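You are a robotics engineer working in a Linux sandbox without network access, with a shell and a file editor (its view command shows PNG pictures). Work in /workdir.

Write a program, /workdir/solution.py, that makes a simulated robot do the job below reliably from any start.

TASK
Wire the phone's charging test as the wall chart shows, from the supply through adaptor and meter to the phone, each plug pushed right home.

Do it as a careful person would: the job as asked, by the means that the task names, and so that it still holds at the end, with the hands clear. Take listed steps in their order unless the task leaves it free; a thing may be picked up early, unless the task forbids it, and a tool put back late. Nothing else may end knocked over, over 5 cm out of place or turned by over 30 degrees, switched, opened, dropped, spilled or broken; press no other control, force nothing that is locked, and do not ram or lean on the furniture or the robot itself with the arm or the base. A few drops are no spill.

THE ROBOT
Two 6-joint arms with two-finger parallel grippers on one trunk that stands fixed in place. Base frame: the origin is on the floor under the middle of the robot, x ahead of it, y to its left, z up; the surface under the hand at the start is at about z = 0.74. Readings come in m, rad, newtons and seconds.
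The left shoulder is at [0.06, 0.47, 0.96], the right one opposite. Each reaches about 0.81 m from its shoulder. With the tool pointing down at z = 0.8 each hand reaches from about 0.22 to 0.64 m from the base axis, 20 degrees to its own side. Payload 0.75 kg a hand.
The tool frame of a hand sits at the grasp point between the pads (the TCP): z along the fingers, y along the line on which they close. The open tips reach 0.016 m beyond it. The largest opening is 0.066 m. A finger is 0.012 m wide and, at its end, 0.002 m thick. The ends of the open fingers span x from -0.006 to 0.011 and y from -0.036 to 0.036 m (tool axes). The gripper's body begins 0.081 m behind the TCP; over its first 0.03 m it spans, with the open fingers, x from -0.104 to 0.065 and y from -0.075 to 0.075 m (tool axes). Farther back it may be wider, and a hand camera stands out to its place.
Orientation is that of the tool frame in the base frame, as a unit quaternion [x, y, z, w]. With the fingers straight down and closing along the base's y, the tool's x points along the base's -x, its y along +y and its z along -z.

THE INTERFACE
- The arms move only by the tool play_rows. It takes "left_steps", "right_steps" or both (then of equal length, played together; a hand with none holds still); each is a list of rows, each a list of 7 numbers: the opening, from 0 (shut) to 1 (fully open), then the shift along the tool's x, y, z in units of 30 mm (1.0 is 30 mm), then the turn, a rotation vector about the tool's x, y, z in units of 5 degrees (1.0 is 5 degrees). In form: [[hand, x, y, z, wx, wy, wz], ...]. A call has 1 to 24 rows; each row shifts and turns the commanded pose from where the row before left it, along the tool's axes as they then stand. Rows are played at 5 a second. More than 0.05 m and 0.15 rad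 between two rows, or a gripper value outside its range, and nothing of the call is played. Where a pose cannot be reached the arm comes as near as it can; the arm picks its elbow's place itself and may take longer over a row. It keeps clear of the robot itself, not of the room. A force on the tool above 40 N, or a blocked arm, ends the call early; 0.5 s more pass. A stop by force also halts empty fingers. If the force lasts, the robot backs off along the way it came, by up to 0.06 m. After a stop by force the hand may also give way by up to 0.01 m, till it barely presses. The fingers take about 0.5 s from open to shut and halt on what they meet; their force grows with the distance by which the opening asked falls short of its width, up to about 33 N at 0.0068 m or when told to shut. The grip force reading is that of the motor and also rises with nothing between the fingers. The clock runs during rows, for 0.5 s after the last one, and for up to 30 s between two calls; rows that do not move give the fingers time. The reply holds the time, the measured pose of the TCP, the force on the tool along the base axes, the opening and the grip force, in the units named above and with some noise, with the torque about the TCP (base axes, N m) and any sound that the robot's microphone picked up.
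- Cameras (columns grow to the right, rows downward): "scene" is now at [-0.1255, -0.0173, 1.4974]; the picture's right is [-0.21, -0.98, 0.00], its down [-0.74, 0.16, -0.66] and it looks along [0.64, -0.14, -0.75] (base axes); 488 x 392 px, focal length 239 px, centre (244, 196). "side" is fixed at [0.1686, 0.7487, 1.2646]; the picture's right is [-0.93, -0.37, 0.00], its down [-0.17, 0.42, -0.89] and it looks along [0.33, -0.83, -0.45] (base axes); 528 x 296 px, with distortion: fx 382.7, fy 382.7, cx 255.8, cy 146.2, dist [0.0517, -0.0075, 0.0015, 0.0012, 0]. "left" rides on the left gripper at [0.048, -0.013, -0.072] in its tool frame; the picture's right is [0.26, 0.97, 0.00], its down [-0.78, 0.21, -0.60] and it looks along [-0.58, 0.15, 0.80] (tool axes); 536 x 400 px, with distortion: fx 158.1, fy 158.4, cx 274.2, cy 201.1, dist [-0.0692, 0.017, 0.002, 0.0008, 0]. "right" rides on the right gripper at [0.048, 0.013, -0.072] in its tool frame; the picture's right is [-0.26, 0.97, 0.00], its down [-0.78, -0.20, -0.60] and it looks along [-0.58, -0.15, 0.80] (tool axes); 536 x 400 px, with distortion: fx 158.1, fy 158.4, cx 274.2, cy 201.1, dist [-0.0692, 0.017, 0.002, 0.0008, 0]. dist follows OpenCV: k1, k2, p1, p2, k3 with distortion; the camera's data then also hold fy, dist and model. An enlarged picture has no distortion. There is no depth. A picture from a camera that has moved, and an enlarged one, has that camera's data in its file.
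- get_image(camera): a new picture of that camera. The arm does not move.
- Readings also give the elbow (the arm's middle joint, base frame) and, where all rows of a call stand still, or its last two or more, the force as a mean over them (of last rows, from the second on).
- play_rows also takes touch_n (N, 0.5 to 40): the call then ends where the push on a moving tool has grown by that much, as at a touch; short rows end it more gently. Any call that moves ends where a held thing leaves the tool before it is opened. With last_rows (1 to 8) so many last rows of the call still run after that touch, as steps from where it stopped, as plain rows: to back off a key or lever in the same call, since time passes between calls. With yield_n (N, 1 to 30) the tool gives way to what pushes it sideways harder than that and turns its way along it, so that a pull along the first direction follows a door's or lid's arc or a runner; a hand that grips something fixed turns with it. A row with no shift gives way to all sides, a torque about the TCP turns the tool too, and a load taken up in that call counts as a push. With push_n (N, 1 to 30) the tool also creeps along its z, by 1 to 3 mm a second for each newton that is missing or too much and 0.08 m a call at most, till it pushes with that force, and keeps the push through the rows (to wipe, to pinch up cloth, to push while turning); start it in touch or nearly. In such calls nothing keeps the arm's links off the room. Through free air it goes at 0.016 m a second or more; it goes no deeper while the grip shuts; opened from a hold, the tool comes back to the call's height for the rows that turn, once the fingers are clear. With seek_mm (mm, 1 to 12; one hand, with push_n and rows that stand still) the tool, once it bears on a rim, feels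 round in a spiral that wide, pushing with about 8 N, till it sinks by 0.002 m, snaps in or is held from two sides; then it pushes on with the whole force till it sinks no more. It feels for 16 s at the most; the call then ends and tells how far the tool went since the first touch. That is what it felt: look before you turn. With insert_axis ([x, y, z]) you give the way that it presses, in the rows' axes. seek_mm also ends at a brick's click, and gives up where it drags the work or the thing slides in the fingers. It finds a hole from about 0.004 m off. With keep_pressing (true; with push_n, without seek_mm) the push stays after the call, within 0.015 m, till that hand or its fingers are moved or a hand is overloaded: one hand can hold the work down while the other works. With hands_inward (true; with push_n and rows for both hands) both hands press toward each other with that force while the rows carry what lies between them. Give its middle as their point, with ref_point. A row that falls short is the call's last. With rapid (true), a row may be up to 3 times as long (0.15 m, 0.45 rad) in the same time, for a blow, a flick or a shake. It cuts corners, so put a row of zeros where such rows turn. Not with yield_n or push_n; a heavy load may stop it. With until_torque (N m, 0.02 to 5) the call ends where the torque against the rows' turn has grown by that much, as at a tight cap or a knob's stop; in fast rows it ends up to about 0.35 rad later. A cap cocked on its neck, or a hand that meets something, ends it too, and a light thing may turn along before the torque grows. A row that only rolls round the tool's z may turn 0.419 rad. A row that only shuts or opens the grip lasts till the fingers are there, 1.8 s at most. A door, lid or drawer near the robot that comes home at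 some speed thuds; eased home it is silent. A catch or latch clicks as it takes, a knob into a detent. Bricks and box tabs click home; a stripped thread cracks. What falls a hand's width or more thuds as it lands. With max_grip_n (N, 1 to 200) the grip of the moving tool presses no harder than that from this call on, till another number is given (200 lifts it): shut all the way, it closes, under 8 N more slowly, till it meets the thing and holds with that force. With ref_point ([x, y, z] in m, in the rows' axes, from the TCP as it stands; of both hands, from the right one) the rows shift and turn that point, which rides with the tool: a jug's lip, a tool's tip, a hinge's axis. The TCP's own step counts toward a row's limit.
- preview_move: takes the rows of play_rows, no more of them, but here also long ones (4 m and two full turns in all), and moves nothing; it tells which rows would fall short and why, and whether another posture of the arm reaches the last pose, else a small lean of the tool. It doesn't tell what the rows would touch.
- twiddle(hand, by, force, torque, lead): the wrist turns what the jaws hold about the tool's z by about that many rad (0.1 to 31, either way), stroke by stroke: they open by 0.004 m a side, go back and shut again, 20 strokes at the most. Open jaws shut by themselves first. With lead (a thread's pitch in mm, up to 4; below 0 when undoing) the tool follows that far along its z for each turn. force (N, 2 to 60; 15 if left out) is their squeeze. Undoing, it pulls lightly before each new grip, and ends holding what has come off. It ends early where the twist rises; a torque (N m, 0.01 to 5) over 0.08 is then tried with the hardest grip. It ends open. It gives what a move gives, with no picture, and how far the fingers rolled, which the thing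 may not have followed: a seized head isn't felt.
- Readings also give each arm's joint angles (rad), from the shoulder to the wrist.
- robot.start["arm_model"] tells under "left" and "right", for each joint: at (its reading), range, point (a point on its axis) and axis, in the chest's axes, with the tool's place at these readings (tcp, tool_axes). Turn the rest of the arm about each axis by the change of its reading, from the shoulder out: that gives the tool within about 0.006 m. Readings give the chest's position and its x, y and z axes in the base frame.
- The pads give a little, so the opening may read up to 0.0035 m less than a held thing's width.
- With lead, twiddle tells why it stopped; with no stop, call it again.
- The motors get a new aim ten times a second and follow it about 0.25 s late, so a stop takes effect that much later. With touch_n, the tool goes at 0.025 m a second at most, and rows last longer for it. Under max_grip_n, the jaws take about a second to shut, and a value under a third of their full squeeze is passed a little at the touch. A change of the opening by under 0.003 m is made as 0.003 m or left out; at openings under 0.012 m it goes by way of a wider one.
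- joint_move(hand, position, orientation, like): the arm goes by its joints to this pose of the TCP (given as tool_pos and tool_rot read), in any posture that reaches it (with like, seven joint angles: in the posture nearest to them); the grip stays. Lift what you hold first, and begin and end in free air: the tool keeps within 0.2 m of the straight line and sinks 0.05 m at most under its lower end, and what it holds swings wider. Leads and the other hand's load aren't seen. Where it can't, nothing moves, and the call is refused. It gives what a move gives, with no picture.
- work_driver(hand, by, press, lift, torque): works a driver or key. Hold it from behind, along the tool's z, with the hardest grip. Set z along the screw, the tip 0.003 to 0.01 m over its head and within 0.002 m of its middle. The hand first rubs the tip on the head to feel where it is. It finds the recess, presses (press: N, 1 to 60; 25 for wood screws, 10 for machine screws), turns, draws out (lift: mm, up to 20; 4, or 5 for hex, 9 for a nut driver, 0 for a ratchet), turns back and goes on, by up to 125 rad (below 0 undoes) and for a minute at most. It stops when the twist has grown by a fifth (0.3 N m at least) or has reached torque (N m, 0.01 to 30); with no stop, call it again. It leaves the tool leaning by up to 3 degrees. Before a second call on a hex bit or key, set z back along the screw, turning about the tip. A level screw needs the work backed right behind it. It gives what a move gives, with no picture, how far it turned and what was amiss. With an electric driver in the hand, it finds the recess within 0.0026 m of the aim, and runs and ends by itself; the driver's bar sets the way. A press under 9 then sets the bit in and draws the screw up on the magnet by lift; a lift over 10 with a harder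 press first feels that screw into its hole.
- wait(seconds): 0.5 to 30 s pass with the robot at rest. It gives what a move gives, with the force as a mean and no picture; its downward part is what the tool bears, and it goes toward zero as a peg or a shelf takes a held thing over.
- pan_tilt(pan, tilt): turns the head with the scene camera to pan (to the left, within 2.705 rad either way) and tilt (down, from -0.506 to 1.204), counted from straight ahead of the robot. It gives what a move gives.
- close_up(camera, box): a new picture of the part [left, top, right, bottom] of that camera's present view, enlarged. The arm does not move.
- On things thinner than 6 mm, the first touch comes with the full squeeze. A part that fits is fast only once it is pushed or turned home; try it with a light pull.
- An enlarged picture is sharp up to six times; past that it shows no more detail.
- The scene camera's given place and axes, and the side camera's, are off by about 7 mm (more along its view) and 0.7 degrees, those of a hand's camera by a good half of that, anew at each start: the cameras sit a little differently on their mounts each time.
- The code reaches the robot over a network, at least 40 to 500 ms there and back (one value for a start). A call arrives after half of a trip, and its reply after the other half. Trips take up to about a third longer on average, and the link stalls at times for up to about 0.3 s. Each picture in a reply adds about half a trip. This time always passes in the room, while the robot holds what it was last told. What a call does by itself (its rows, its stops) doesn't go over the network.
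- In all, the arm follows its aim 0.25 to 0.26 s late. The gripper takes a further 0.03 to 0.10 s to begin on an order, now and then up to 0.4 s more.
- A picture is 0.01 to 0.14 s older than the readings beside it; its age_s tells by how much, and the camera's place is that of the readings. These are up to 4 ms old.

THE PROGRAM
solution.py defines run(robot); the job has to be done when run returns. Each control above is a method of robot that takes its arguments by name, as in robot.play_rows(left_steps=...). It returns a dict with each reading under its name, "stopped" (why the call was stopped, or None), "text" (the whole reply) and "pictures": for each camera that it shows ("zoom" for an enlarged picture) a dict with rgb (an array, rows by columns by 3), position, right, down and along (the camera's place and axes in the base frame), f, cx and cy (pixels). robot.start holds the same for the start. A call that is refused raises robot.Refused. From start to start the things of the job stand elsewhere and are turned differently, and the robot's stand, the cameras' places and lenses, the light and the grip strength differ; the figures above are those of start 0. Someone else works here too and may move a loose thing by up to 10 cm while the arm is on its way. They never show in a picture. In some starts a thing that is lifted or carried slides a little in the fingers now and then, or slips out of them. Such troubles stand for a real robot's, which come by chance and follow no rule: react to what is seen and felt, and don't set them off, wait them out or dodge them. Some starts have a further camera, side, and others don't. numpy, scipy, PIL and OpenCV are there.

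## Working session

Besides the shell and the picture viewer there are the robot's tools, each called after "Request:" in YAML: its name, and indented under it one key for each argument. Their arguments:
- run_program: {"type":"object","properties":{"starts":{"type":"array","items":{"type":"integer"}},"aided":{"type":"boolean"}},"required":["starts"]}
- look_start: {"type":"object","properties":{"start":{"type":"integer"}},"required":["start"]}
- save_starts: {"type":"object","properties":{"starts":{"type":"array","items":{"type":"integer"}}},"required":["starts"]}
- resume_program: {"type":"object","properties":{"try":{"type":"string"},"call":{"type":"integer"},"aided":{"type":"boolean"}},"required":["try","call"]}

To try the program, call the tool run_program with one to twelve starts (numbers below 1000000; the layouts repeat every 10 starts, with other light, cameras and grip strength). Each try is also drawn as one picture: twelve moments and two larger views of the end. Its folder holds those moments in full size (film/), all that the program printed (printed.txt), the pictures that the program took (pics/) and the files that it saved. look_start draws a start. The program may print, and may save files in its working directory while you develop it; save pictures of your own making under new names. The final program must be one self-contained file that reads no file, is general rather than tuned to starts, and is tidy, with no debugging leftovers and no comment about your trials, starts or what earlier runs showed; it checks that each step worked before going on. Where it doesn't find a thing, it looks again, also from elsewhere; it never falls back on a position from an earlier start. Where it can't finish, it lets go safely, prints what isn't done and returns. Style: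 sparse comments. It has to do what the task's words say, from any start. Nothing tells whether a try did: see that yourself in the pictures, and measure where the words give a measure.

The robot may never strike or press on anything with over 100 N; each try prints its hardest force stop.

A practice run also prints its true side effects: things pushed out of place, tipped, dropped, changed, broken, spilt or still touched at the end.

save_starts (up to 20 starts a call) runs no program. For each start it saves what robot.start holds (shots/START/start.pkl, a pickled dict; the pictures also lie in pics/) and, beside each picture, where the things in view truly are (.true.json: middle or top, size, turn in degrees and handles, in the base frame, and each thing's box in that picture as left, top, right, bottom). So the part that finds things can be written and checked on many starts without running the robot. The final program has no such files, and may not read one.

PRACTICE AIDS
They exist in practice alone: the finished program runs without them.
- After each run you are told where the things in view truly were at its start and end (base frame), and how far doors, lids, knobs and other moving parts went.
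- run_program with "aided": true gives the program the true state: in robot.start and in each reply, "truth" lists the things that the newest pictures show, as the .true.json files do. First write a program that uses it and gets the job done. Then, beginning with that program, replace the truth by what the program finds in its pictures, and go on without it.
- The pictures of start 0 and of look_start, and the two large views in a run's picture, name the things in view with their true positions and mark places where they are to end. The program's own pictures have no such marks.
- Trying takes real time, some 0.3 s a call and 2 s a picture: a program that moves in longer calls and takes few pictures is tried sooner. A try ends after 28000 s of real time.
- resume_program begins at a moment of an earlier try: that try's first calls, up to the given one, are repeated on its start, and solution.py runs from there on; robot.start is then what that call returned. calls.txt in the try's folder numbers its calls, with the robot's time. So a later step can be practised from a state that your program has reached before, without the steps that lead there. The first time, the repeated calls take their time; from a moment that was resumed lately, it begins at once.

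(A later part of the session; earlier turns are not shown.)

```bash
cd /workdir; wc -l dev/p*.py; cat dev/p1_geom.py dev/p2_fit.py
```

```text
  114 dev/p1_geom.py
  178 dev/p2_fit.py
  283 dev/p3_model.py
  234 dev/p4_arm.py
  130 dev/p5_see.py
  270 dev/p6_hand.py
  369 dev/p7_job.py
   76 dev/p9_dbg.py
   63 dev/pba.py
   20 dev/ph.py
   33 dev/phba.py
   29 dev/phba2.py
   19 dev/pushes.py
 1818 total
"""Wires the charging test: supply -> adaptor -> meter -> phone."""
import copy
import re
from collections import namedtuple
from functools import partial
from itertools import product

import cv2
import numpy as np
from scipy.linalg import block_diag
from scipy.spatial import ConvexHull
from scipy.spatial.transform import Rotation

MM = 0.001
DEG = np.pi / 180
X, Y, Z = np.eye(3)


# ---------------------------------------------------------------- poses

def rot(vector):
    return Rotation.from_rotvec(vector).as_matrix()


def rotvec(matrix):
    return Rotation.from_matrix(matrix[:3, :3]).as_rotvec()


def pose(place=(0, 0, 0), axes=np.eye(3)):
    T = np.eye(4)
    T[:3, :3], T[:3, 3] = axes, place
    return T


def inv(T):
    return pose(-T[:3, :3].T @ T[:3, 3], T[:3, :3].T)


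def carry(T, points):
    return np.asarray(points) @ T[:3, :3].T + T[:3, 3]


def nudge(step):
    return pose(step[:3], rot(step[3:]))


def step_of(T):
    return np.r_[T[:3, 3], rotvec(T)]


def unit(v):
    return v / np.maximum(np.linalg.norm(v, axis=-1, keepdims=True), 1e-12)


def plane(xs, ys, z):
    return np.stack(np.meshgrid(xs, ys, [z], indexing="ij"), -1)[:, :, 0]


def spread(mm, deg, frame=np.eye(4)):
    """Square root of the covariance of a pose that may shift along and turn about the axes of frame."""
    R, p = frame[:3, :3], frame[:3, 3]
    adjoint = np.block([[R, np.cross(p, R.T).T], [np.zeros((3, 3)), R]])
    return adjoint * np.r_[np.ones(3) * mm * MM, np.ones(3) * deg * DEG]


# ---------------------------------------------------------------- pictures

def tone(rgb):
    return np.log(np.asarray(rgb, np.float32) + 12)


class View:
    def __init__(self, picture):
        self.rgb = np.ascontiguousarray(picture["rgb"])
        self.size = np.array(self.rgb.shape[1::-1])
        self.f = np.array([picture["f"], picture.get("fy", picture["f"])])
        self.centre = np.array([picture["cx"], picture["cy"]]) - 0.5
        self.dist = np.array(picture.get("dist", np.zeros(5)), float)
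        axes = np.array([picture[k] for k in ("right", "down", "along")]).T
        self.pose = pose(picture["position"], Rotation.from_matrix(axes).as_matrix())
        self.tone = tone(cv2.GaussianBlur(self.rgb.astype(np.float32), (0, 0), 0.7))
        self.hidden, self.likeness = np.zeros(self.rgb.shape[:2], np.uint8), None

    def pixels(self, points):
        """Points in the camera's frame -> pixels."""
        points = np.asarray(points)
        xy = np.clip(points[..., :2] / np.maximum(points[..., 2:], 1e-3), -8, 8)
        if self.dist.any():
            k1, k2, p1, p2, k3 = self.dist
            x, y = xy[..., 0], xy[..., 1]
            r2 = x * x + y * y
            k = 1 + r2 * (k1 + r2 * (k2 + r2 * k3))
            xy = np.stack([x * k + 2 * p1 * x * y + p2 * (r2 + 2 * x * x),
                           y * k + p1 * (r2 + 2 * y * y) + 2 * p2 * x * y], -1)
        return xy * self.f + self.centre

    def sees(self, uv, margin=3):
        inside = np.all((uv >= margin) & (uv <= self.size - 1 - margin), axis=-1)
        at = np.clip(np.round(uv).astype(int), 0, self.size - 1)
        return inside & (self.hidden[at[..., 1], at[..., 0]] == 0)

    def hide(self, points, margin):
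        """Marks what lies behind a convex body, given by its corners in the camera's frame."""
        hull = cv2.convexHull(np.round(self.pixels(points)).astype(np.int32))
        cv2.fillConvexPoly(self.hidden, hull, 1)
        cv2.polylines(self.hidden, [hull], True, 1, max(1, int(2 * margin * self.f[0])))


def sample(image, uv):
    flat = np.asarray(uv, np.float32).reshape(-1, 2)
    rows = -(-len(flat) // 1024)
    grid = np.resize(flat, (rows, 1024, 2))
    out = cv2.remap(image, grid, None, cv2.INTER_LINEAR, borderMode=cv2.BORDER_REPLICATE)
    return out.reshape(rows * 1024, -1)[:len(flat)].reshape(np.shape(uv)[:-1] + image.shape[2:])


# ---------------------------------------------------------------- fitting outlines to pictures

COARSE = (12, 8, 5, 3, 2, 1.5)


class Edges:
    """Points on outlines. Going across one (along `across`) the tone changes by `first`,
    and `width` farther on by `second`; with neither given, any change will do."""

    FIELDS = ("at", "along", "across", "width", "first", "second", "tag")

    def __init__(self, *values):
        self.__dict__.update(zip(self.FIELDS, values))

    def __add__(self, other):
        return Edges(*(np.concatenate([getattr(self, k), getattr(other, k)]) for k in self.FIELDS))

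    def __getitem__(self, keep):
        return Edges(*(getattr(self, k)[keep] for k in self.FIELDS))

    def __len__(self):
        return len(self.at)

    def moved(self, T):
        R = T[:3, :3].T
        return Edges(carry(T, self.at), self.along @ R, self.across @ R, self.width, self.first, self.second, self.tag)


def edges(at, along, across, colours=None, width=0.0, tag=""):
    n = len(at)
    steps = np.zeros((2, 3))
    if colours:
        steps[:len(colours) - 1] = np.diff(tone(colours), axis=0)
    return Edges(at, *(np.broadcast_to(v, (n, 3)) for v in (along, across)), np.full(n, width),
                 np.tile(steps[0], (n, 1)), np.tile(steps[1], (n, 1)), np.full(n, tag, "U12"))


def line(a, b, across, colours=None, width=0.0, tag="", gap=2 * MM):
    a, b = np.array(a, float), np.array(b, float)
    n = max(3, int(np.linalg.norm(b - a) / gap))
    return edges(a + np.outer((np.arange(n) + 0.5) / n, b - a), unit(b - a), across, colours, width, tag)


def circle(centre, radius, colours, width=0.0, tag="", n=28):
    angle = (np.arange(n) + 0.5) * 2 * np.pi / n
    out = np.outer(np.cos(angle), Y) + np.outer(np.sin(angle), Z)
    return edges(centre + radius * out, np.cross(X, out), out, colours, width, tag)


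def frame_of(centre, wide, high, colours, width=0.0, tag="", corner=0.6 * MM, gap=2 * MM):
    sides = []
    for out, reach, run, half in ((Y, wide, Z, high), (-Y, wide, Z, high), (Z, high, Y, wide), (-Z, high, Y, wide)):
        middle, end = centre + out * reach / 2, run * (half / 2 - corner)
        sides.append(line(middle - end, middle + end, out, colours, width, tag, gap))
    return sum(sides[1:], sides[0])


def lay(view, shape):
    """Pixel, picture normal and half band width of each edge point (camera frame)."""
    uv = view.pixels(shape.at)
    run = unit(view.pixels(shape.at + 1e-4 * shape.along) - uv)
    normal = np.stack([run[:, 1], -run[:, 0]], 1)
    scale = np.sum((view.pixels(shape.at + 1e-4 * shape.across) - uv) * normal, 1) / 1e-4
    return uv, normal * np.where(scale < 0, -1, 1)[:, None], np.abs(scale) * shape.width / 2


def likeness(shape, first, second, half):
    """Filter response and its quality (0 to 1) for the tone changes found at the two borders of each edge."""
    banded, blur = shape.second.any(-1)[:, None], np.exp(-half ** 2 / 1.2)[:, None]
    a = (shape.first + blur * shape.second)[:, None]
    b = (banded * (shape.second + blur * shape.first))[:, None]
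    expected = np.sqrt(np.sum(a * a + b * b, -1))
    found = np.sqrt(np.sum(first * first, -1) + banded * np.sum(second * second, -1))
    response = np.where(expected > 0, np.sum(a * first + b * second, -1) / np.maximum(expected, 1e-6), found)
    cosine = np.clip(response / np.maximum(found, 1e-6), 0, 1)
    return response, np.tanh(np.maximum(response, 0) / (0.08 + 0.18 * expected)) * cosine ** 4


def measure(view, shape, reach):
    """Finds each edge point along its normal, within about `reach` pixels."""
    uv, normal, half = lay(view, shape)
    span = int(np.ceil(2.5 * reach)) + 2
    offsets = np.arange(-span, span + 1.0)
    run = np.stack([-normal[:, 1], normal[:, 0]], 1)

    def change(shift):
        at = uv[:, None] + (offsets + shift[:, None])[..., None] * normal[:, None]
        return sum(k * sample(view.tone, at + d * normal[:, None] + s * run[:, None])
                   for d, k in ((-2, -1), (-1, -1), (1, 1), (2, 1)) for s in (-1.3, 0, 1.3)) / 6

    response, quality = likeness(shape, change(-half), change(half), half)
    before, here, after = response[:, :-2], response[:, 1:-1], response[:, 2:]
    where = offsets[1:-1] + 0.5 * (before - after) / np.minimum(before - 2 * here + after, -1e-6)
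    peak = (here > before) & (here >= after)
    merit = peak * quality[:, 1:-1] * np.sqrt(np.maximum(here, 0)) * np.exp(-0.5 * np.minimum((where / reach) ** 2, 50))
    best = np.arange(len(uv)), merit.argmax(1)
    found = uv + np.clip(where[best], -span, span)[:, None] * normal
    return found, normal, quality[:, 1:-1][best] * peak[best] * view.sees(found)


class Fit:
    """Pose of a thing in the camera's frame, with the support that it has in the pictures.
    The columns of `doubt` are the ways in which pose and (from the seventh row on) size may be off."""

    def __init__(self, views, thing, start, doubt, reaches=(8, 5, 3, 2, 1.5), seed=None):
        def placed(state, part):
            step = doubt @ state
            return carry(start @ nudge(step[:6]), part.at + thing.stretch(part, step[6:]))

        def misses(state):
            return np.concatenate([np.sum((view.pixels(placed(state, part)) - uv) * normal, 1)
                                   for view, part, uv, normal, _ in found])

        state = np.zeros(doubt.shape[1]) if seed is None else np.array(seed, float)
        for reach in reaches:
            T = start @ nudge((doubt @ state)[:6])
            whole, found = thing.edges(T), []
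            for view in views:
                part = whole[view.sees(view.pixels(placed(state, whole)))]
                if len(part):
                    seen = part.moved(T)
                    seen.at = placed(state, part)
                    found.append((view, part, *measure(view, seen, reach)))
            if not found:
                break
            quality = np.concatenate([f[4] for f in found])
            for _ in range(4):
                miss = misses(state)
                slope = np.stack([misses(state + d) - miss for d in 0.01 * np.eye(len(state))], 1) / 0.01
                weight = quality / (1 + (miss / (0.6 * reach)) ** 2) ** 2 / max(1.0, 0.5 * reach) ** 2
                information = slope.T @ (weight[:, None] * slope) + np.eye(len(state))
                state = state - np.linalg.solve(information, slope.T @ (weight * miss) + state)
        step = doubt @ state
        self.state, self.pose, self.size = state, start @ nudge(step[:6]), step[6:]
        self.drawn = [(f[0], placed(state, f[1])) for f in found]  #dbg
        self.tags = np.concatenate([f[1].tag for f in found]) if found else np.zeros(0, "U12")
        self.agreement = quality * np.exp(-0.5 * (misses(state) / 1.2) ** 2) if found else np.zeros(0)
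        self.score, self.merit = self.agreement.sum() - 0.5 * state @ state, np.sum(self.agreement - 0.4)

    def support(self, tag=None):
        """Mean agreement of the points in view, and how many these are."""
        agreement = self.agreement if tag is None else self.agreement[self.tags == tag]
        return agreement.sum() / max(len(agreement), 1), len(agreement)


def search(views, thing, start, doubt, tries=3, reaches=(6, 4, 3, 2, 1.5)):
    """Fit from the picture shifts at which the shape matches best."""
    view = views[0]
    whole = thing.edges(start)
    part = whole[np.all(np.abs(view.pixels(carry(start, whole.at)) - view.size / 2) < 0.6 * view.size, axis=1)]
    if len(part) < 6:
        return Fit(views, thing, start, doubt, reaches)
    part = part[np.linspace(0, len(part) - 1, min(len(part), 160)).astype(int)]
    uv, normal, half = lay(view, part.moved(start))
    middle = part.at.mean(0)
    slope = np.stack([view.pixels(carry(start @ nudge(0.01 * d[:6]), middle)) for d in doubt.T], 1)
    slope = (slope - view.pixels(carry(start, middle))[:, None]) / 0.01
    scatter = slope @ slope.T + np.eye(2)
    limit = np.minimum(2.6 * np.sqrt(np.diag(scatter)), 150)
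    pitch = max(2.0, limit.max() / 25)
    grid = np.stack(np.meshgrid(*(np.arange(-(k // pitch), k // pitch + 1) * pitch for k in limit)), -1)
    shifts = grid.reshape(-1, 2)
    soft = cv2.GaussianBlur(view.tone, (0, 0), 0.6 * pitch)
    at = uv[:, None] + shifts

    def change(shift):
        return (sample(soft, at + ((shift + pitch)[:, None] * normal)[:, None])
                - sample(soft, at + ((shift - pitch)[:, None] * normal)[:, None]))

    score = np.sum(likeness(part, change(-half), change(half), half / pitch)[1] * view.sees(at), 0)
    score = score * np.exp(-0.02 * np.sum(shifts @ np.linalg.inv(scatter) * shifts, 1))
    score = score.reshape(grid.shape[:2]).astype(np.float32)
    peaks = np.flatnonzero(score >= cv2.dilate(score, np.ones((5, 5), np.uint8)))
    peaks = peaks[np.argsort(-score.ravel()[peaks])[:tries]]
    fits = [Fit(views, thing, start, doubt, reaches, slope.T @ np.linalg.solve(scatter, shifts[k])) for k in peaks]
    return max(fits, key=lambda fit: fit.score)
```

```bash
cd /workdir; cat dev/p3_model.py
```

```text
# ---------------------------------------------------------------- what the things look like

MAT, RIM, HOLE = (215, 135, 50), (155, 145, 140), (52, 33, 14)
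BLUE, YELLOW, WHITE = (42, 64, 112), (158, 120, 9), (192, 182, 172)
RED, BLACK, GREY = (165, 32, 18), (36, 25, 18), (100, 100, 85)
TABLE, SOCKET_HEIGHT = 0.74, 42.4 * MM


def silhouette(low, high, radius, eye, colours, tag="case", gap=4 * MM, ways=(0, 1, 2)):
    """Outline of a box with rounded edges as seen from eye."""
    low, high = np.array(low, float), np.array(high, float)
    lines = []
    for k in ways:
        i, j = (k + 1) % 3, (k + 2) % 3
        for si, sj in ((1, 1), (1, -1), (-1, 1), (-1, -1)):
            core = np.array([high[n] - radius if s > 0 else low[n] + radius for n, s in ((i, si), (j, sj))])
            to_eye = eye[[i, j]] - core
            turn = np.arccos(min(radius / np.linalg.norm(to_eye), 1))
            for angle in np.arctan2(to_eye[1], to_eye[0]) + np.array([turn, -turn]):
                out = np.zeros(3)
                out[[i, j]] = np.cos(angle), np.sin(angle)
                if out[i] * si >= 0 and out[j] * sj >= 0:
                    a, b = np.zeros((2, 3))
                    a[[i, j]] = b[[i, j]] = core + radius * out[[i, j]]
                    a[k], b[k] = low[k] + radius, high[k] - radius
                    lines.append(line(a, b, out, colours, tag=tag, gap=gap))
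    return sum(lines, edges(np.zeros((0, 3)), X, Y))


def slot(centre, wide, high, face, tag):
    return frame_of(centre, wide, high, (HOLE, RIM, face), 0.6 * MM, tag, gap=0.8 * MM)


def jack(centre, radius, ring, face, tag, inner=2.75 * MM):
    return (circle(centre, inner, (HOLE, RIM, ring), 0.6 * MM, tag, 16)
            + circle(centre, radius, (ring, RIM, face) if face is BLUE else (ring, face), 0.6 * MM * (face is BLUE), tag))


class Solid:
    """A convex body that hides what lies behind it."""

    def __init__(self, corners):
        self.corners = np.asarray(corners)
        self.planes = np.unique(np.round(ConvexHull(self.corners).equations, 6), axis=0)

    def hides(self, points, eye, margin=0.4 * MM):
        here = points @ self.planes[:, :3].T + self.planes[:, 3] - margin
        there = self.planes[:, :3] @ eye + self.planes[:, 3] - margin
        cut = here / np.where(np.abs(here - there) > 1e-9, here - there, 1e-9)
        enter = np.where(here > 0, np.where(there > 0, 2, cut), 0).max(1)
        return enter < np.where((here <= 0) & (there > 0), cut, 1).min(1)


class Tube(Solid):
    """A bar along x. Each end is (x, width, height, corner radius) in mm."""

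    def __init__(self, back, front, flats=3):
        quarter = np.r_[np.zeros(flats), np.linspace(0, np.pi / 2, 7), np.full(flats, np.pi / 2)]
        reach_z = np.minimum((np.arange(len(quarter)) + 0.5) / (flats + 0.5), 1)
        reach_y = reach_z[::-1]

        def around(y, z):
            return np.stack([np.zeros(4 * len(y)), np.r_[y, -y[::-1], -y, y[::-1]], np.r_[z, z[::-1], -z, -z[::-1]]], 1)

        self.out = around(np.cos(quarter), np.sin(quarter))
        self.back, self.front = (MM * (x * X + around(reach_y * (w / 2 - r), reach_z * (h / 2 - r)) + r * self.out)
                                 for x, w, h, r in (back, front))
        self.run = np.cross(X, self.out)
        self.normal = unit(np.cross(self.run, self.front - self.back))
        self.corners = np.vstack([self.back, self.front])
        sides = np.c_[self.normal, -np.sum(self.normal * self.back, 1)]
        self.planes = np.vstack([sides, [-1, 0, 0, back[0] * MM], [1, 0, 0, -front[0] * MM]])
        self.spaced = np.linalg.norm(self.back - np.roll(self.back, 1, 0), axis=1) > 1e-5

    def outline(self, eye, colours, tag, ends=(True, True), count=16):
        facing = np.sum(self.normal * (eye - self.back), 1)
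        parts = []
        for i in np.flatnonzero(facing * np.roll(facing, 1) < 0):
            share = facing[i] / (facing[i] - facing[i - 1])
            a, b, out = (v[i] + share * (v[i - 1] - v[i]) for v in (self.back, self.front, self.normal))
            parts.append(edges(a + np.outer(np.linspace(0.06, 0.94, count), b - a), unit(b - a), out, colours, tag=tag))
        for ring, way, wanted in ((self.back, -X, ends[0]), (self.front, X, ends[1])):
            open_end = way @ (eye - ring[0]) > 0
            across = self.normal if open_end else np.tile(way, (len(ring), 1))
            rim = self.spaced & wanted & ((facing > 0) != open_end)
            crease = self.spaced & wanted & open_end & (facing > 0)
            parts.append(edges(ring[rim], self.run[rim], across[rim], colours, tag=tag))
            parts.append(edges(ring[crease], self.run[crease], across[crease], tag="crease"))
        return sum(parts[1:], parts[0])


def mean_over(zone):
    return zone / zone.sum()


class Thing:
    size_doubt = np.zeros((0, 0))

    def stretch(self, part, size):
        return 0


class Box(Thing):
    """A device. Its frame stands on the table under the middle of its front, x pointing into it."""

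    def __init__(self, name, size, radius, colour, foot, sockets, marks=()):
        self.name, self.radius, self.colour, self.foot, self.plugs = name, radius * MM, colour, foot, {}
        self.low, self.high = MM * np.array([0, -size[1] / 2, 1]), MM * np.array([size[0], size[1] / 2, size[2]])
        self.sockets = {label: np.array([0, y * MM, SOCKET_HEIGHT]) for label, (y, _) in sockets.items()}
        marks = [draw(self.sockets[label], colour, label) for label, (_, draw) in sockets.items()] + list(marks)
        self.marks = sum(marks[1:], marks[0])

    def edges(self, T):
        eye = inv(T)[:3, 3]
        case = silhouette(self.low, self.high, self.radius, eye, (self.colour, MAT), gap=3 * MM)
        low, high = case.at[:, 2] < 5 * MM, case.at[:, 2] > self.high[2] - self.radius
        foot, top = case[low], case[high]
        whole = (case[~low & ~high] + edges(foot.at, foot.along, foot.across, (self.colour, self.foot), tag="foot")
                 + edges(top.at, top.along, top.across, tag="top") + self.marks)
        for label, plug in self.plugs.items():
            whole = whole[~plug.body.hides(whole.at - self.sockets[label], eye - self.sockets[label], MM)]
        return whole


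class Phone(Thing):
    """The phone on its stand, in a frame like a Box's."""

    name, FRAME, GLASS, MIRRORING = "phone", (80, 80, 105), (38, 38, 38), ((55, 45, 45), (115, 115, 112))

    def __init__(self):
        self.low, self.high = MM * np.array([0, -48, 0]), MM * np.array([160, 48, 50])
        self.sockets, self.plugs = {"IN": SOCKET_HEIGHT * Z}, {}
        self.width, self.length, self.stand = 73.5 * MM, 158 * MM, 59.5 * MM

    def edges(self, T):
        eye = inv(T)[:3, 3]
        upright = pose((0.5 * MM + self.length / 2) * X, np.array([Z, Y, -X]).T)
        plan = self.width / MM, self.length / MM, 9.0
        slab, slab_eye = Tube((38.2, *plan), (46.0, *plan), 6), carry(inv(upright), eye)
        case = slab.outline(slab_eye, None, "case", count=4)
        case = case[case.tag == "case"].moved(upright)
        block = (14.9 * MM, -self.stand / 2, 0.3 * MM), (0.12, self.stand / 2, 0.036), 1.2 * MM, eye
        stand = (silhouette(*block, ((29, 25, 25), (56, 35, 17)), "stand", 1.5 * MM, ways=(1,))
                 + silhouette(*block, ((32, 27, 26), (85, 55, 25)), "stand", 1.5 * MM, ways=(2,)))
        stand = stand[(stand.at[:, 0] < 0.019) & ~slab.hides(carry(inv(upright), stand.at), slab_eye, 2 * MM)]
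        ends = MM * np.array([[0.8, -24, 46.4], [0.8, 24, 46.4]])
        glass = (line(*ends, X, (self.FRAME, RIM, self.GLASS), 0.6 * MM, "glass")
                 + line(*ends, X, self.MIRRORING, tag="glass", gap=1.3 * MM))
        return (case[np.abs(case.at[:, 0] - 0.073) > 0.033] + stand + glass
                + narrow_slot(self.sockets["IN"], self.FRAME, "IN"))


def wide_slot(centre, face, tag):
    return slot(centre, 13.8 * MM, 6.25 * MM, face, tag)


def narrow_slot(centre, face, tag):
    return slot(centre, 10.15 * MM, 4.2 * MM, face, tag)


def make_devices():
    def jack_of(ring, radius):
        return lambda centre, face, tag: jack(centre, radius * MM, ring, face, tag)

    knobs = [circle(MM * np.array([0, y, 78.4]), 11.27 * MM, (BLACK, WHITE), tag="knob") for y in (-28, 28)]
    volts = frame_of(122.2 * MM * Z, 103.4 * MM, 45.2 * MM, (BLACK, WHITE), 0, "display", 2 * MM, 4 * MM)
    reading = frame_of(70.3 * MM * Z, 68.2 * MM, 20.8 * MM, (GREY, BLACK, YELLOW), MM, "display", 2 * MM)
    return [Box("supply", (200, 126.2, 155), 4.3, WHITE, (60, 34, 12),
                {"-": (25, jack_of(BLACK, 8.13)), "+": (-25, jack_of(RED, 8.13))}, knobs + [volts]),
            Box("adaptor", (89.2, 159, 76.8), 4.6, BLUE, (90, 52, 18),
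                {"-": (51.8, jack_of(BLACK, 8.63)), "+": (5, jack_of(RED, 8.63)), "OUT": (-49.8, wide_slot)}),
            Box("meter", (68.4, 114.2, 95.9), 4.85, YELLOW, (60, 34, 12),
                {"IN": (29.7, narrow_slot), "OUT": (-29.7, wide_slot)}, [reading]),
            Phone()]


class Plug(Thing):
    """Its frame lies in the middle of the body's front, x along the pin."""

    spacing, stray, tilt_doubt, least_match, least_support = 15, 0.05, (7, 6), 0.6, 0.6

    def __init__(self, kind, width, height, length, pin, play, most_roll):
        self.play, self.most_roll, self.grip_heights = np.array(play) * MM, most_roll * DEG, [5 * MM]
        self.kind, self.width, self.height, self.length = kind, width * MM, height * MM, length * MM
        self.pin = pin[0] * MM
        self.body = Tube((-length, width, height, 2.7), (0, width, height, 2.7))
        self.sleeve = Tube((-length - 9.5, 4.6, 4.6, 2.3), (-length, 6.8, 6.8, 3.4))
        self.cord = Tube((-length - 35, 16, 16, 8), (-length - 9, 4, 4, 2))
        self.metal = Tube((0, *pin[1:]), pin)
        self.screen = None

    def __str__(self):
        return self.kind + " plug"

    def edges(self, T):
        eye = inv(T)[:3, 3]
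        body = self.body.outline(eye, None, "body", count=20)
        sleeve = self.sleeve.outline(eye, None, "sleeve", (False, False), 10)
        whole = (body[~self.sleeve.hides(body.at, eye) & ~self.cord.hides(body.at, eye)]
                 + sleeve[~self.body.hides(sleeve.at, eye)])
        return whole[~self.screen(carry(T, whole.at))] if self.screen else whole

    def match(self, x, y, own, bare):
        """Weighs its colour round the body's middle: about 1 over a plug with its cord behind it, far less elsewhere."""
        ahead, y = np.abs(x) - self.length / 2, np.abs(y)
        outside = np.maximum(ahead, y - self.width / 2)
        around = (outside > 5 * MM) & (outside < 10 * MM) & ((x > -self.length / 2) | (y > 7 * MM))
        tail = (np.abs(ahead - 22 * MM) < 7 * MM) & (y < 9 * MM)
        return own(mean_over(outside < 0) - mean_over(around)) + np.clip(own(-2 * np.sign(x) * mean_over(tail)), -0.15, 0.15)


class Cord(Thing):
    """A piece of a lead's cord, in a frame like a plug's. Its bend is fitted; its height has to be felt."""

    width, height, length = 3.6 * MM, 3.6 * MM, 22 * MM
    spacing, stray, tilt_doubt, least_match, least_support = 7, 0.025, (0.1, 1), 0.25, 0.6
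    most_roll, grip_heights, size_doubt = 0, MM * np.arange(0, -15, -3), np.array([[1.5 * MM]])
    body = Tube((-22, 3.6, 3.6, 1.8), (0, 3.6, 3.6, 1.8))

    def __str__(self):
        return "cord"

    def edges(self, T):
        return self.body.outline(inv(T)[:3, 3], None, "body", (False, False), 40)

    def stretch(self, part, size):
        return np.outer((2 * part.at[:, 0] / self.length + 1) ** 2 * size[0], Y)

    def match(self, x, y, own, bare):
        """The share of its colour along the middle, where the mat is bare to both sides."""
        along, y = np.abs(x) < 0.55 * self.length, np.abs(y)
        sides = bare(mean_over(along & (y > 4 * MM) & (y < 14 * MM)))
        thin = mean_over(along & (y < 1.4 * MM)) - 3 * mean_over(along & (y > 3.8 * MM) & (y < 5.5 * MM))
        return own(thin) * np.clip(10 * sides - 8.5, 0, 1)


class Blot(Thing):
    """A plug's outline in a picture that is bright where it has the plug's colour."""

    def __init__(self, plug):
        self.plug, self.stretch = plug, plug.stretch

    def edges(self, T):
        whole, eye = self.plug.edges(T), inv(T)[:3, 3]
        backed = self.plug.body.hides(2 * whole.at - eye, eye)
        whole = whole[(whole.tag == "body") | ((whole.tag == "sleeve") & ~backed)]
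        whole.first[:] = -1
        return whole


TEST = Plug("test", 11, 11, 28, (16, 4, 4, 2), (0.8, 0.8), 6)
WIDE = Plug("wide", 17, 9, 24, (9, 12, 4.5, 0.3), (1.5, 1.0), 25)
NARROW = Plug("narrow", 12.7, 8.2, 23, (7, 8.6, 2.8, 0.3), (1.4, 0.9), 25)
CORD = Cord()
GRIP_POINT = pose(-11 * MM * X)
HALF_TURN = pose(axes=rot(np.pi * Z))


class Fingers(Thing):
    """The finger tips in the tool's frame."""

    TIP = np.array([[8.7, 0, 16.9], [8.7, 1.8, 16.9], [-1.2, 0, 16.5], [-1.2, 1.8, 16.5]])
    ROOT = np.array([[15.9, 3.6, -20], [15.9, 18.5, -20], [-14.1, 3.6, -20], [-14.1, 18.5, -20]])
    KNUCKLE = np.array([[x, y, z] for x, y, z in ((17, 8, -24), (19, 30, -22), (20, 40, -30), (22, 42, -55), (22, 6, -55),
                                                  (-22, 6, -55), (-22, 42, -55), (-18, 40, -28))])

    def __init__(self, opening):
        def both(points):
            return [(MM * points + opening / 2 * Y) * (1, side, 1) for side in (1, -1)]

        self.corners = both(np.vstack([self.TIP, self.ROOT]))
        self.bodies = both(np.vstack([self.TIP, self.TIP + 1.6 * (self.ROOT - self.TIP)])) + both(self.KNUCKLE)

    def edges(self, T):
        eye, parts, colours = inv(T)[:3, 3], [], ((50, 35, 28), MAT)
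        for side, (back_in, back_out, front_in, _, _, root_out, root_in, _) in zip((1, -1), self.corners):
            parts.append(line(back_out, (back_out + 3 * root_out) / 4, side * Y, colours, gap=MM))
            parts.append(line(back_in, back_out, Z, colours, gap=0.5 * MM))
            if side * (eye[1] - back_in[1]) < 6 * MM:
                parts += [line(back_in, front_in, Z, colours, gap=MM), line(front_in, root_in, -X, colours, gap=MM)]
        return sum(parts[1:], parts[0])
```

```bash
cd /workdir; cat dev/p4_arm.py
```

```text
# ---------------------------------------------------------------- the arms

class Setback(Exception):
    """A step has not worked."""


class Link:
    """Passes calls on to the robot and notes the sounds of plugs that snap in or pop out."""

    def __init__(self, robot):
        self.robot, self.start, self.snapped, self.popped = robot, robot.start, False, False

    def __getattr__(self, name):
        def call(**arguments):
            try:
                reply = getattr(self.robot, name)(**arguments)
            except self.robot.Refused as refusal:
                raise Setback("%s is refused: %s" % (name, refusal))
            for sound in re.findall("snap|pop", " ".join(re.findall("heard.*", reply["text"]))):
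                self.snapped, self.popped = sound == "snap", self.popped or sound == "pop"
            return reply
        return call


def tool_axes(pitch, yaw=0.0):
    """Fingers down, then leaning forward by pitch and turned by yaw."""
    return rot(yaw * Z) @ rot(-pitch * Y) @ np.diag([-1.0, 1.0, -1.0])


def shifted(T, shift):
    return pose(T[:3, 3] + shift, T[:3, :3])


class Arm:
    """Moves in joint space and allows for the sag and the friction of each joint."""

    JOINTS = [0, 1, 3, 4, 5, 6]
    FRICTION = np.array([3.2, 15.5, 8, 3, 4, 4]) / 1000
    STIFFNESS = np.array([80, 240, 280, 45, 70, 30.0])
    FULL = 0.066

    def __init__(self, robot, side):
        self.robot, self.side, self.sign = robot, side, 1 if side == "left" else -1
        model, chest = robot.start["arm_model"][side], np.array(robot.start["chest position"])
        self.zero, self.limits = np.array(model["at"])[self.JOINTS], np.array(model["range"])[self.JOINTS]
        self.points, self.axes = np.array(model["point"])[self.JOINTS] + chest, unit(np.array(model["axis"])[self.JOINTS])
        self.tool = pose(model["tcp"] + chest, Rotation.from_matrix(np.array(model["tool_axes"]).T).as_matrix())
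        self.sag = np.array([0, -16, -5, 0, 0, 0]) / 1000
        self.q = self.aim = np.array(robot.start[side + "_joint angles"])[self.JOINTS]
        self.command, self.way = self.forward(self.q)[0], np.zeros(6)
        self.opening = self.gap = robot.start[side + "_opening"]
        self.rest = self.solve(pose((0.25, 0.55 * self.sign, 1.1), tool_axes(0)), (-0.4, -0.5, 2, 0, 1.6, -0.4))
        self.force = np.zeros(3)

    def forward(self, q):
        """Tool pose and Jacobian."""
        R, p, points, axes = np.eye(3), np.zeros(3), [], []
        for turn, axis, point in zip(rot(self.axes * (q - self.zero)[:, None]), self.axes, self.points):
            points.append(R @ point + p)
            axes.append(R @ axis)
            R, p = R @ turn, p + R @ (point - turn @ point)
        T = pose(p, R) @ self.tool
        return T, np.vstack([np.cross(axes, T[:3, 3] - points).T, np.transpose(axes)])

    def solve(self, goal, q, strict=True):
        """Joint angles near q for a tool pose; None if it is out of reach."""
        q = np.array(q, float)
        for _ in range(60):
            T, J = self.forward(q)
            miss = np.r_[goal[:3, 3] - T[:3, 3], rotvec(goal @ inv(T))]
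            if np.abs(miss).max() < 2e-6:
                return q
            step = np.linalg.solve(J.T @ J + 1e-6 * np.eye(6), J.T @ miss)
            q = np.clip(q + step * min(1, 0.4 / np.abs(step).max()), *(self.limits + (0.03, -0.03)).T)
        return None if strict and np.abs(miss).max() > 5e-4 else q

    def postures(self, goal):
        """The joint angles for a tool pose with the wrist bent either way."""
        wrist = goal[:3, 3] - 0.2 * goal[:3, 2] - self.points[1]
        if np.linalg.norm(wrist) > 0.602:
            return []
        turn = -self.sign * np.arctan2(wrist[1], wrist[0])
        for seed in ((turn, 0.5, 1.7, 0, 1, 0), (turn, 0.5, 1.7, 0, -0.5, 0), (turn, 0.5, 1.7, 0, 1, 2),
                     (turn, 0.5, 1.7, 0, 1, -2)):
            q = self.solve(goal, seed)
            if q is not None:
                other = q.copy()
                other[[3, 5]] -= np.pi * np.where(q[[3, 5]] > 0, 1, -1)
                other[4] = -q[4]
                return [k for k in (q, self.solve(goal, other)) if k is not None]
        return []

    @property
    def pose(self):
        return self.forward(self.q)[0]

    def take(self, reply, expected=None):
        """Takes in the readings; False after a stop. The encoders are coarse: within a step, `expected` is believed."""
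        q = np.array(reply[self.side + "_joint angles"])[self.JOINTS]
        if reply["stopped"]:
            axes = Rotation.from_quat(reply[self.side + "_tool_rot"]).as_matrix()
            self.command, self.way, expected = pose(reply[self.side + "_tool_pos"], axes), np.zeros(6), None
        self.q = q if expected is None else np.clip(expected, q - 0.0011, q + 0.0011)
        self.aim = self.solve(self.command, self.q, strict=False)
        self.gap, self.force = reply[self.side + "_opening"], np.array(reply[self.side + "_wrist_force"])
        record(self, reply, q, expected)  #dbg
        return not reply["stopped"]

    def jump(self, q):
        """The robot's own joint move, which also makes the commanded pose known again."""
        goal = self.forward(q)[0]
        reply = self.robot.joint_move(hand=self.side, position=goal[:3, 3].tolist(), like=np.insert(q, 2, 0).tolist(),
                                      orientation=Rotation.from_matrix(goal[:3, :3]).as_quat().tolist())
        self.command, self.way = goal, np.zeros(6)
        if not self.take(reply):
            raise Setback("the %s arm met something" % self.side)

    def play(self, aims, expected=None):
        """Sends joint aims as rows. Returns whether they ran through."""
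        poses, last = [], self.aim
        for aim in aims:
            step = step_of(inv(self.forward(last)[0]) @ self.forward(aim)[0])
            count = int(max(np.linalg.norm(step[:3]) / 0.04, np.linalg.norm(step[3:]) / 0.12)) + 1
            poses += [self.forward(last + (aim - last) * (k + 1) / count)[0] for k in range(count)]
            last = aim
        for first in range(0, len(poses), 24):
            rows, command = [], self.command
            for T in poses[first:first + 24]:
                step = step_of(inv(command) @ T)
                rows.append([min(self.opening / self.FULL, 1.0), *(step[:3] / 0.03).tolist(), *(step[3:] / (5 * DEG)).tolist()])
                command = T
            reply = self.robot.play_rows(**{self.side + "_steps": rows})
            self.command = command
            if not self.take(reply, expected):
                return False
        return True

    def follow(self, postures, pace=0.025):
        """Goes through the postures, `pace` m a row, and eases into the last."""
        aims, q, way = [], self.q, self.way
        for number, goal in enumerate(postures, 1):
            change = goal - q
            way = np.where(np.abs(change) > 0.0003, np.sign(change), way)
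            length = np.linalg.norm(self.forward(goal)[0][:3, 3] - self.forward(q)[0][:3, 3])
            count = int(max(length / pace, np.abs(change).max() / (5 * pace))) + 1
            shares = np.arange(1, count + 1) / count
            if number == len(postures) and length > 3 * MM:
                shares = np.sin(np.pi / 2 * np.arange(1, count + 3) / (count + 2.6)) / np.sin(np.pi / 2 * (count + 2) / (count + 2.6))
            aims += [q + change * share + self.sag + way * self.FRICTION for share in shares]
            q = goal
        if not self.play(aims, q):
            raise Setback("the %s hand met something" % self.side)
        self.way = way
        if np.abs(self.q - q).max() < 0.1:
            self.sag = np.clip(self.aim - self.q - way * self.FRICTION, -0.08, 0.08)

    def posture_for(self, goal, near=None):
        q = self.solve(goal, self.q if near is None else near)
        if q is None:
            raise Setback("out of the %s hand's reach" % self.side)
        return q

    def line(self, *goals):
        """Postures along straight lines through the goals."""
        postures, T, q = [], self.pose, self.q
        for goal in goals:
            shift, turn = goal[:3, 3] - T[:3, 3], rotvec(goal @ inv(T))
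            count = int(np.linalg.norm(shift) / 0.03) + 1
            for share in np.arange(1, count + 1) / count:
                q = self.posture_for(pose(T[:3, 3] + share * shift, rot(share * turn) @ T[:3, :3]), q)
                postures.append(q)
            T = goal
        return postures

    def sweep(self, q, *places):
        """Postures that take the tool by way of these places to posture q, the wrist's joints turning evenly."""
        corners = np.array([self.pose[:3, 3], *places, self.forward(q)[0][:3, 3]])
        along = np.r_[0, np.cumsum(np.linalg.norm(np.diff(corners, axis=0), axis=1) + 1e-6)]
        count = int(max(along[-1] / 0.03, np.abs(q - self.q).max() / 0.15)) + 1
        postures = []
        for share in np.arange(1, count + 1) / count:
            place = [np.interp(share * along[-1], along, column) for column in corners.T]
            posture = self.q + (q - self.q) * share
            for _ in range(8):
                T, J = self.forward(posture)
                posture[:3] += np.linalg.solve(J[:3, :3].T @ J[:3, :3] + 1e-4 * np.eye(3), J[:3, :3].T @ (place - T[:3, 3]))
            postures.append(posture)
        return postures

    def go(self, *goals, pace=0.02):
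        self.follow(self.line(*goals), pace)

    def arrive(self, goal, direction, pace=0.006):
        """Reaches goal with every joint last moving as it does when the tool goes on in this direction."""
        q = self.posture_for(goal)
        rate = np.linalg.solve(self.forward(q)[1], np.r_[direction, 0, 0, 0])
        way = np.sign(rate)
        if np.all(way * (q - self.q) > np.where(way == self.way, 0, 2 * self.FRICTION)):
            self.follow([q], pace)
        else:
            self.follow([q - way * np.maximum(np.abs(rate) * 8 * MM, 1.5 * self.FRICTION), q], pace)

    def pressing(self, goal, force, point, way):
        """The joint aims with which the tool, at goal, presses with a force (base axes) at a point of the tool."""
        q = self.posture_for(goal)
        torques = self.forward(q)[1].T @ np.r_[force, np.cross(goal[:3, :3] @ point, force)]
        return q + self.sag + way * self.FRICTION + torques / self.STIFFNESS

    def ease_to(self, *aims, rows=3):
        stops = [self.aim, *aims]
        return self.play([a + (b - a) * (k + 1) / rows for a, b in zip(stops, aims) for k in range(rows)])

    def relax(self):
        self.ease_to(self.q + self.sag)
        self.way = np.zeros(6)

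    def settle(self, *goals):
        """Goes down through the goals until something holds the tool up, and takes the pressure off."""
        sag = self.sag
        for goal in goals:
            self.go(goal, pace=0.006)
            note("settle", (self.pose[2, 3] - goal[2, 3]) / MM, self.force)  #dbg
            if self.pose[2, 3] > goal[2, 3] + 1.5 * MM:
                break
        self.sag = sag
        self.relax()

    def grip(self, opening):
        self.opening = opening
        for _ in range(3):
            if self.play([self.aim] * 4, self.q):
                break
```

```bash
cd /workdir; cat dev/p5_see.py
```

```text
# ---------------------------------------------------------------- looking

PAINTS = {"mat": [MAT, (115, 66, 22), (62, 35, 12)], "black": [(45, 44, 40), (30, 25, 20)],
          "red": [(176, 48, 36), (100, 24, 16)], "white": [(215, 215, 215), (135, 130, 125)],
          "green": [(50, 140, 70), (34, 100, 56), (16, 50, 22)], "blue": [(55, 100, 180), BLUE],
          "yellow": [(220, 185, 30), YELLOW], "bench": [(67, 120, 92)]}
HUES = np.array([[0.2, 0.2, 0.2], [1, -1, 0], [0, 1, -1]], np.float32)


def paint_share(view, *paints):
    """For each pixel, how surely it has one of these colours; the mat sets the white balance."""
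    if not view.likeness:
        hues, mat = view.tone @ HUES.T, tone(MAT) @ HUES.T
        on_mat = np.all(np.abs(hues - mat) < (0.6, 0.22, 0.4), -1)
        if on_mat.mean() > 0.03:
            hues = hues + (mat - np.percentile(hues[on_mat], 50, axis=0)).astype(np.float32)
        view.likeness = {name: sum(np.exp(-np.sum((hues - tone(shade) @ HUES.T) ** 2, -1) / 0.1) for shade in shades)
                         for name, shades in PAINTS.items()}
    return sum(view.likeness[paint] for paint in paints) / (sum(view.likeness.values()) + 1e-3) * (view.hidden == 0)


class Camera:
    def __init__(self, robot, name, arm=None):
        self.robot, self.name, self.arm = robot, name, arm
        self.wide = View(robot.start["pictures"][name])
        self.mount = inv(arm.pose) @ self.wide.pose if arm else self.wide.pose

    @property
    def pose(self):
        return self.arm.pose @ self.mount if self.arm else self.mount

    def zoom(self, point, half):
        """An enlarged view round a point; `half` is the tangent of half its width."""
        size = self.wide.size
        extent = np.minimum(half * self.wide.f[0] * size / size[0], size / 2)
        middle = np.clip(self.wide.pixels(carry(inv(self.pose), point)), extent, size - extent)
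        reply = self.robot.close_up(camera=self.name, box=np.r_[middle - extent, middle + extent].tolist())
        view = View(reply["pictures"]["zoom"])
        view.pose = self.pose
        return view

    def hide_fingers(self, view):
        for body in Fingers(self.arm.gap).bodies:
            view.hide(carry(inv(self.mount), body), 0.006)
        return view


class Overview:
    """The table from above, pieced together from pictures."""

    CELL = 1.4 * MM

    def __init__(self, views, middle, reach):
        self.views = views
        self.places = plane(*(m + np.arange(-r, r, self.CELL) for m, r in zip(middle, reach)), middle[2])
        self.pixels = [view.pixels(carry(inv(view.pose), self.places)) for view in views]
        inward = [view.sees(uv, 1) * np.minimum(uv, view.size - uv).min(-1) for view, uv in zip(views, self.pixels)]
        self.source, self.seen = np.argmax(inward, 0), np.max(inward, 0) > 0

    def paint(self, *paints):
        shares = [sample(paint_share(view, *paints), uv) for view, uv in zip(self.views, self.pixels)]
        return (np.choose(self.source, shares) * self.seen).astype(np.float32)

    def view_at(self, place):
        return self.views[self.source.flat[np.linalg.norm(self.places - place, axis=-1).argmin()]]

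    def matches(self, thing, colour):
        """Level poses of the middle of anything that has this shape and colour, the best first."""
        span, yaws = np.arange(-32, 33) * self.CELL, np.arange(-180, 180, 12) * DEG
        own, bare = (partial(cv2.filter2D, self.paint(paint), -1) for paint in (colour, "mat"))
        scores = [thing.match(*np.moveaxis(plane(span, span, 0) @ rot(yaw * Z), -1, 0)[:2], own, bare) for yaw in yaws]
        best, turn = np.max(scores, 0), yaws[np.argmax(scores, 0)]
        peaks = np.argwhere((best >= cv2.dilate(best, np.ones((thing.spacing,) * 2, np.uint8))) & (best > thing.least_match))
        self.scores = sorted([best[tuple(k)] for k in peaks])[::-1]  #dbg
        return [pose(self.places[i, j], rot(turn[i, j] * Z)) for i, j in sorted(peaks, key=lambda k: -best[tuple(k)])]

    def trace(self, place, colour, count):
        """Points along a cord, 5 mm apart, going backward from place."""
        share, points = cv2.GaussianBlur(self.paint(colour), (0, 0), 1.2), []

        def fitness(turn):
            ahead = carry(place @ pose(axes=rot(turn * Z)), np.outer(np.arange(2, 15) * -MM, X))
            return sample(share, ((ahead - self.places[0, 0]) / self.CELL)[:, 1::-1]).mean() - 0.3 * turn ** 2

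        for _ in range(count):
            place = place @ pose(axes=rot(max(np.arange(-24, 25, 3) * DEG, key=fitness) * Z)) @ pose(-5 * MM * X)
            points.append(place[:3, 3])
        return np.array(points)

    def beside(self, plug, place, colour):
        """The area (square mm) of this colour where the fingers would close on a plug."""
        x, y, _ = np.moveaxis(np.abs(carry(inv(place), self.places) + 12.5 * MM * X), -1, 0)
        return self.paint(colour)[(x < 10 * MM) & (y < plug.width / 2 + 10 * MM)].sum() * (self.CELL / MM) ** 2


def either_way(middle, plug):
    return [middle @ turn @ pose(plug.length / 2 * X) for turn in (np.eye(4), HALF_TURN)]


def find_plug(view, colour, plug, guess, doubt, turns):
    """Fits the plug's outline to its colour, then all its edges to the picture, from each of the turns (degrees)."""
    blot = copy.copy(view)
    blot.tone = np.dstack([cv2.GaussianBlur(paint_share(view, colour), (0, 0), 1.0).astype(np.float32)] * 3)
    fits, doubt = [], block_diag(doubt, plug.size_doubt)
    for turn in turns:
        start = guess @ GRIP_POINT @ pose(axes=rot(np.multiply(turn, DEG))) @ inv(GRIP_POINT)
        rough = search([blot], Blot(plug), start, doubt, 2, (20, 12, 8, 5, 3))
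        fits += [Fit([view], plug, rough.pose, doubt, reaches) for reaches in (COARSE, COARSE[2:])]
        best = max(fits, key=lambda fit: fit.merit)
        if best.support()[0] > 0.84:
            break
    return best


def find_device(view, device, guess, doubt, tries=5, reaches=(6, 4, 3, 2, 1.5)):
    return search([view], device, inv(view.pose) @ guess, doubt, tries, reaches)


def apart(a, b):
    return np.linalg.norm(a[:3, 3] - b[:3, 3])


def heading(T):
    return np.arctan2(T[1, 0], T[0, 0])


def levelled(T, height):
    return pose((T[0, 3], T[1, 3], height), rot(heading(T) * Z))
```

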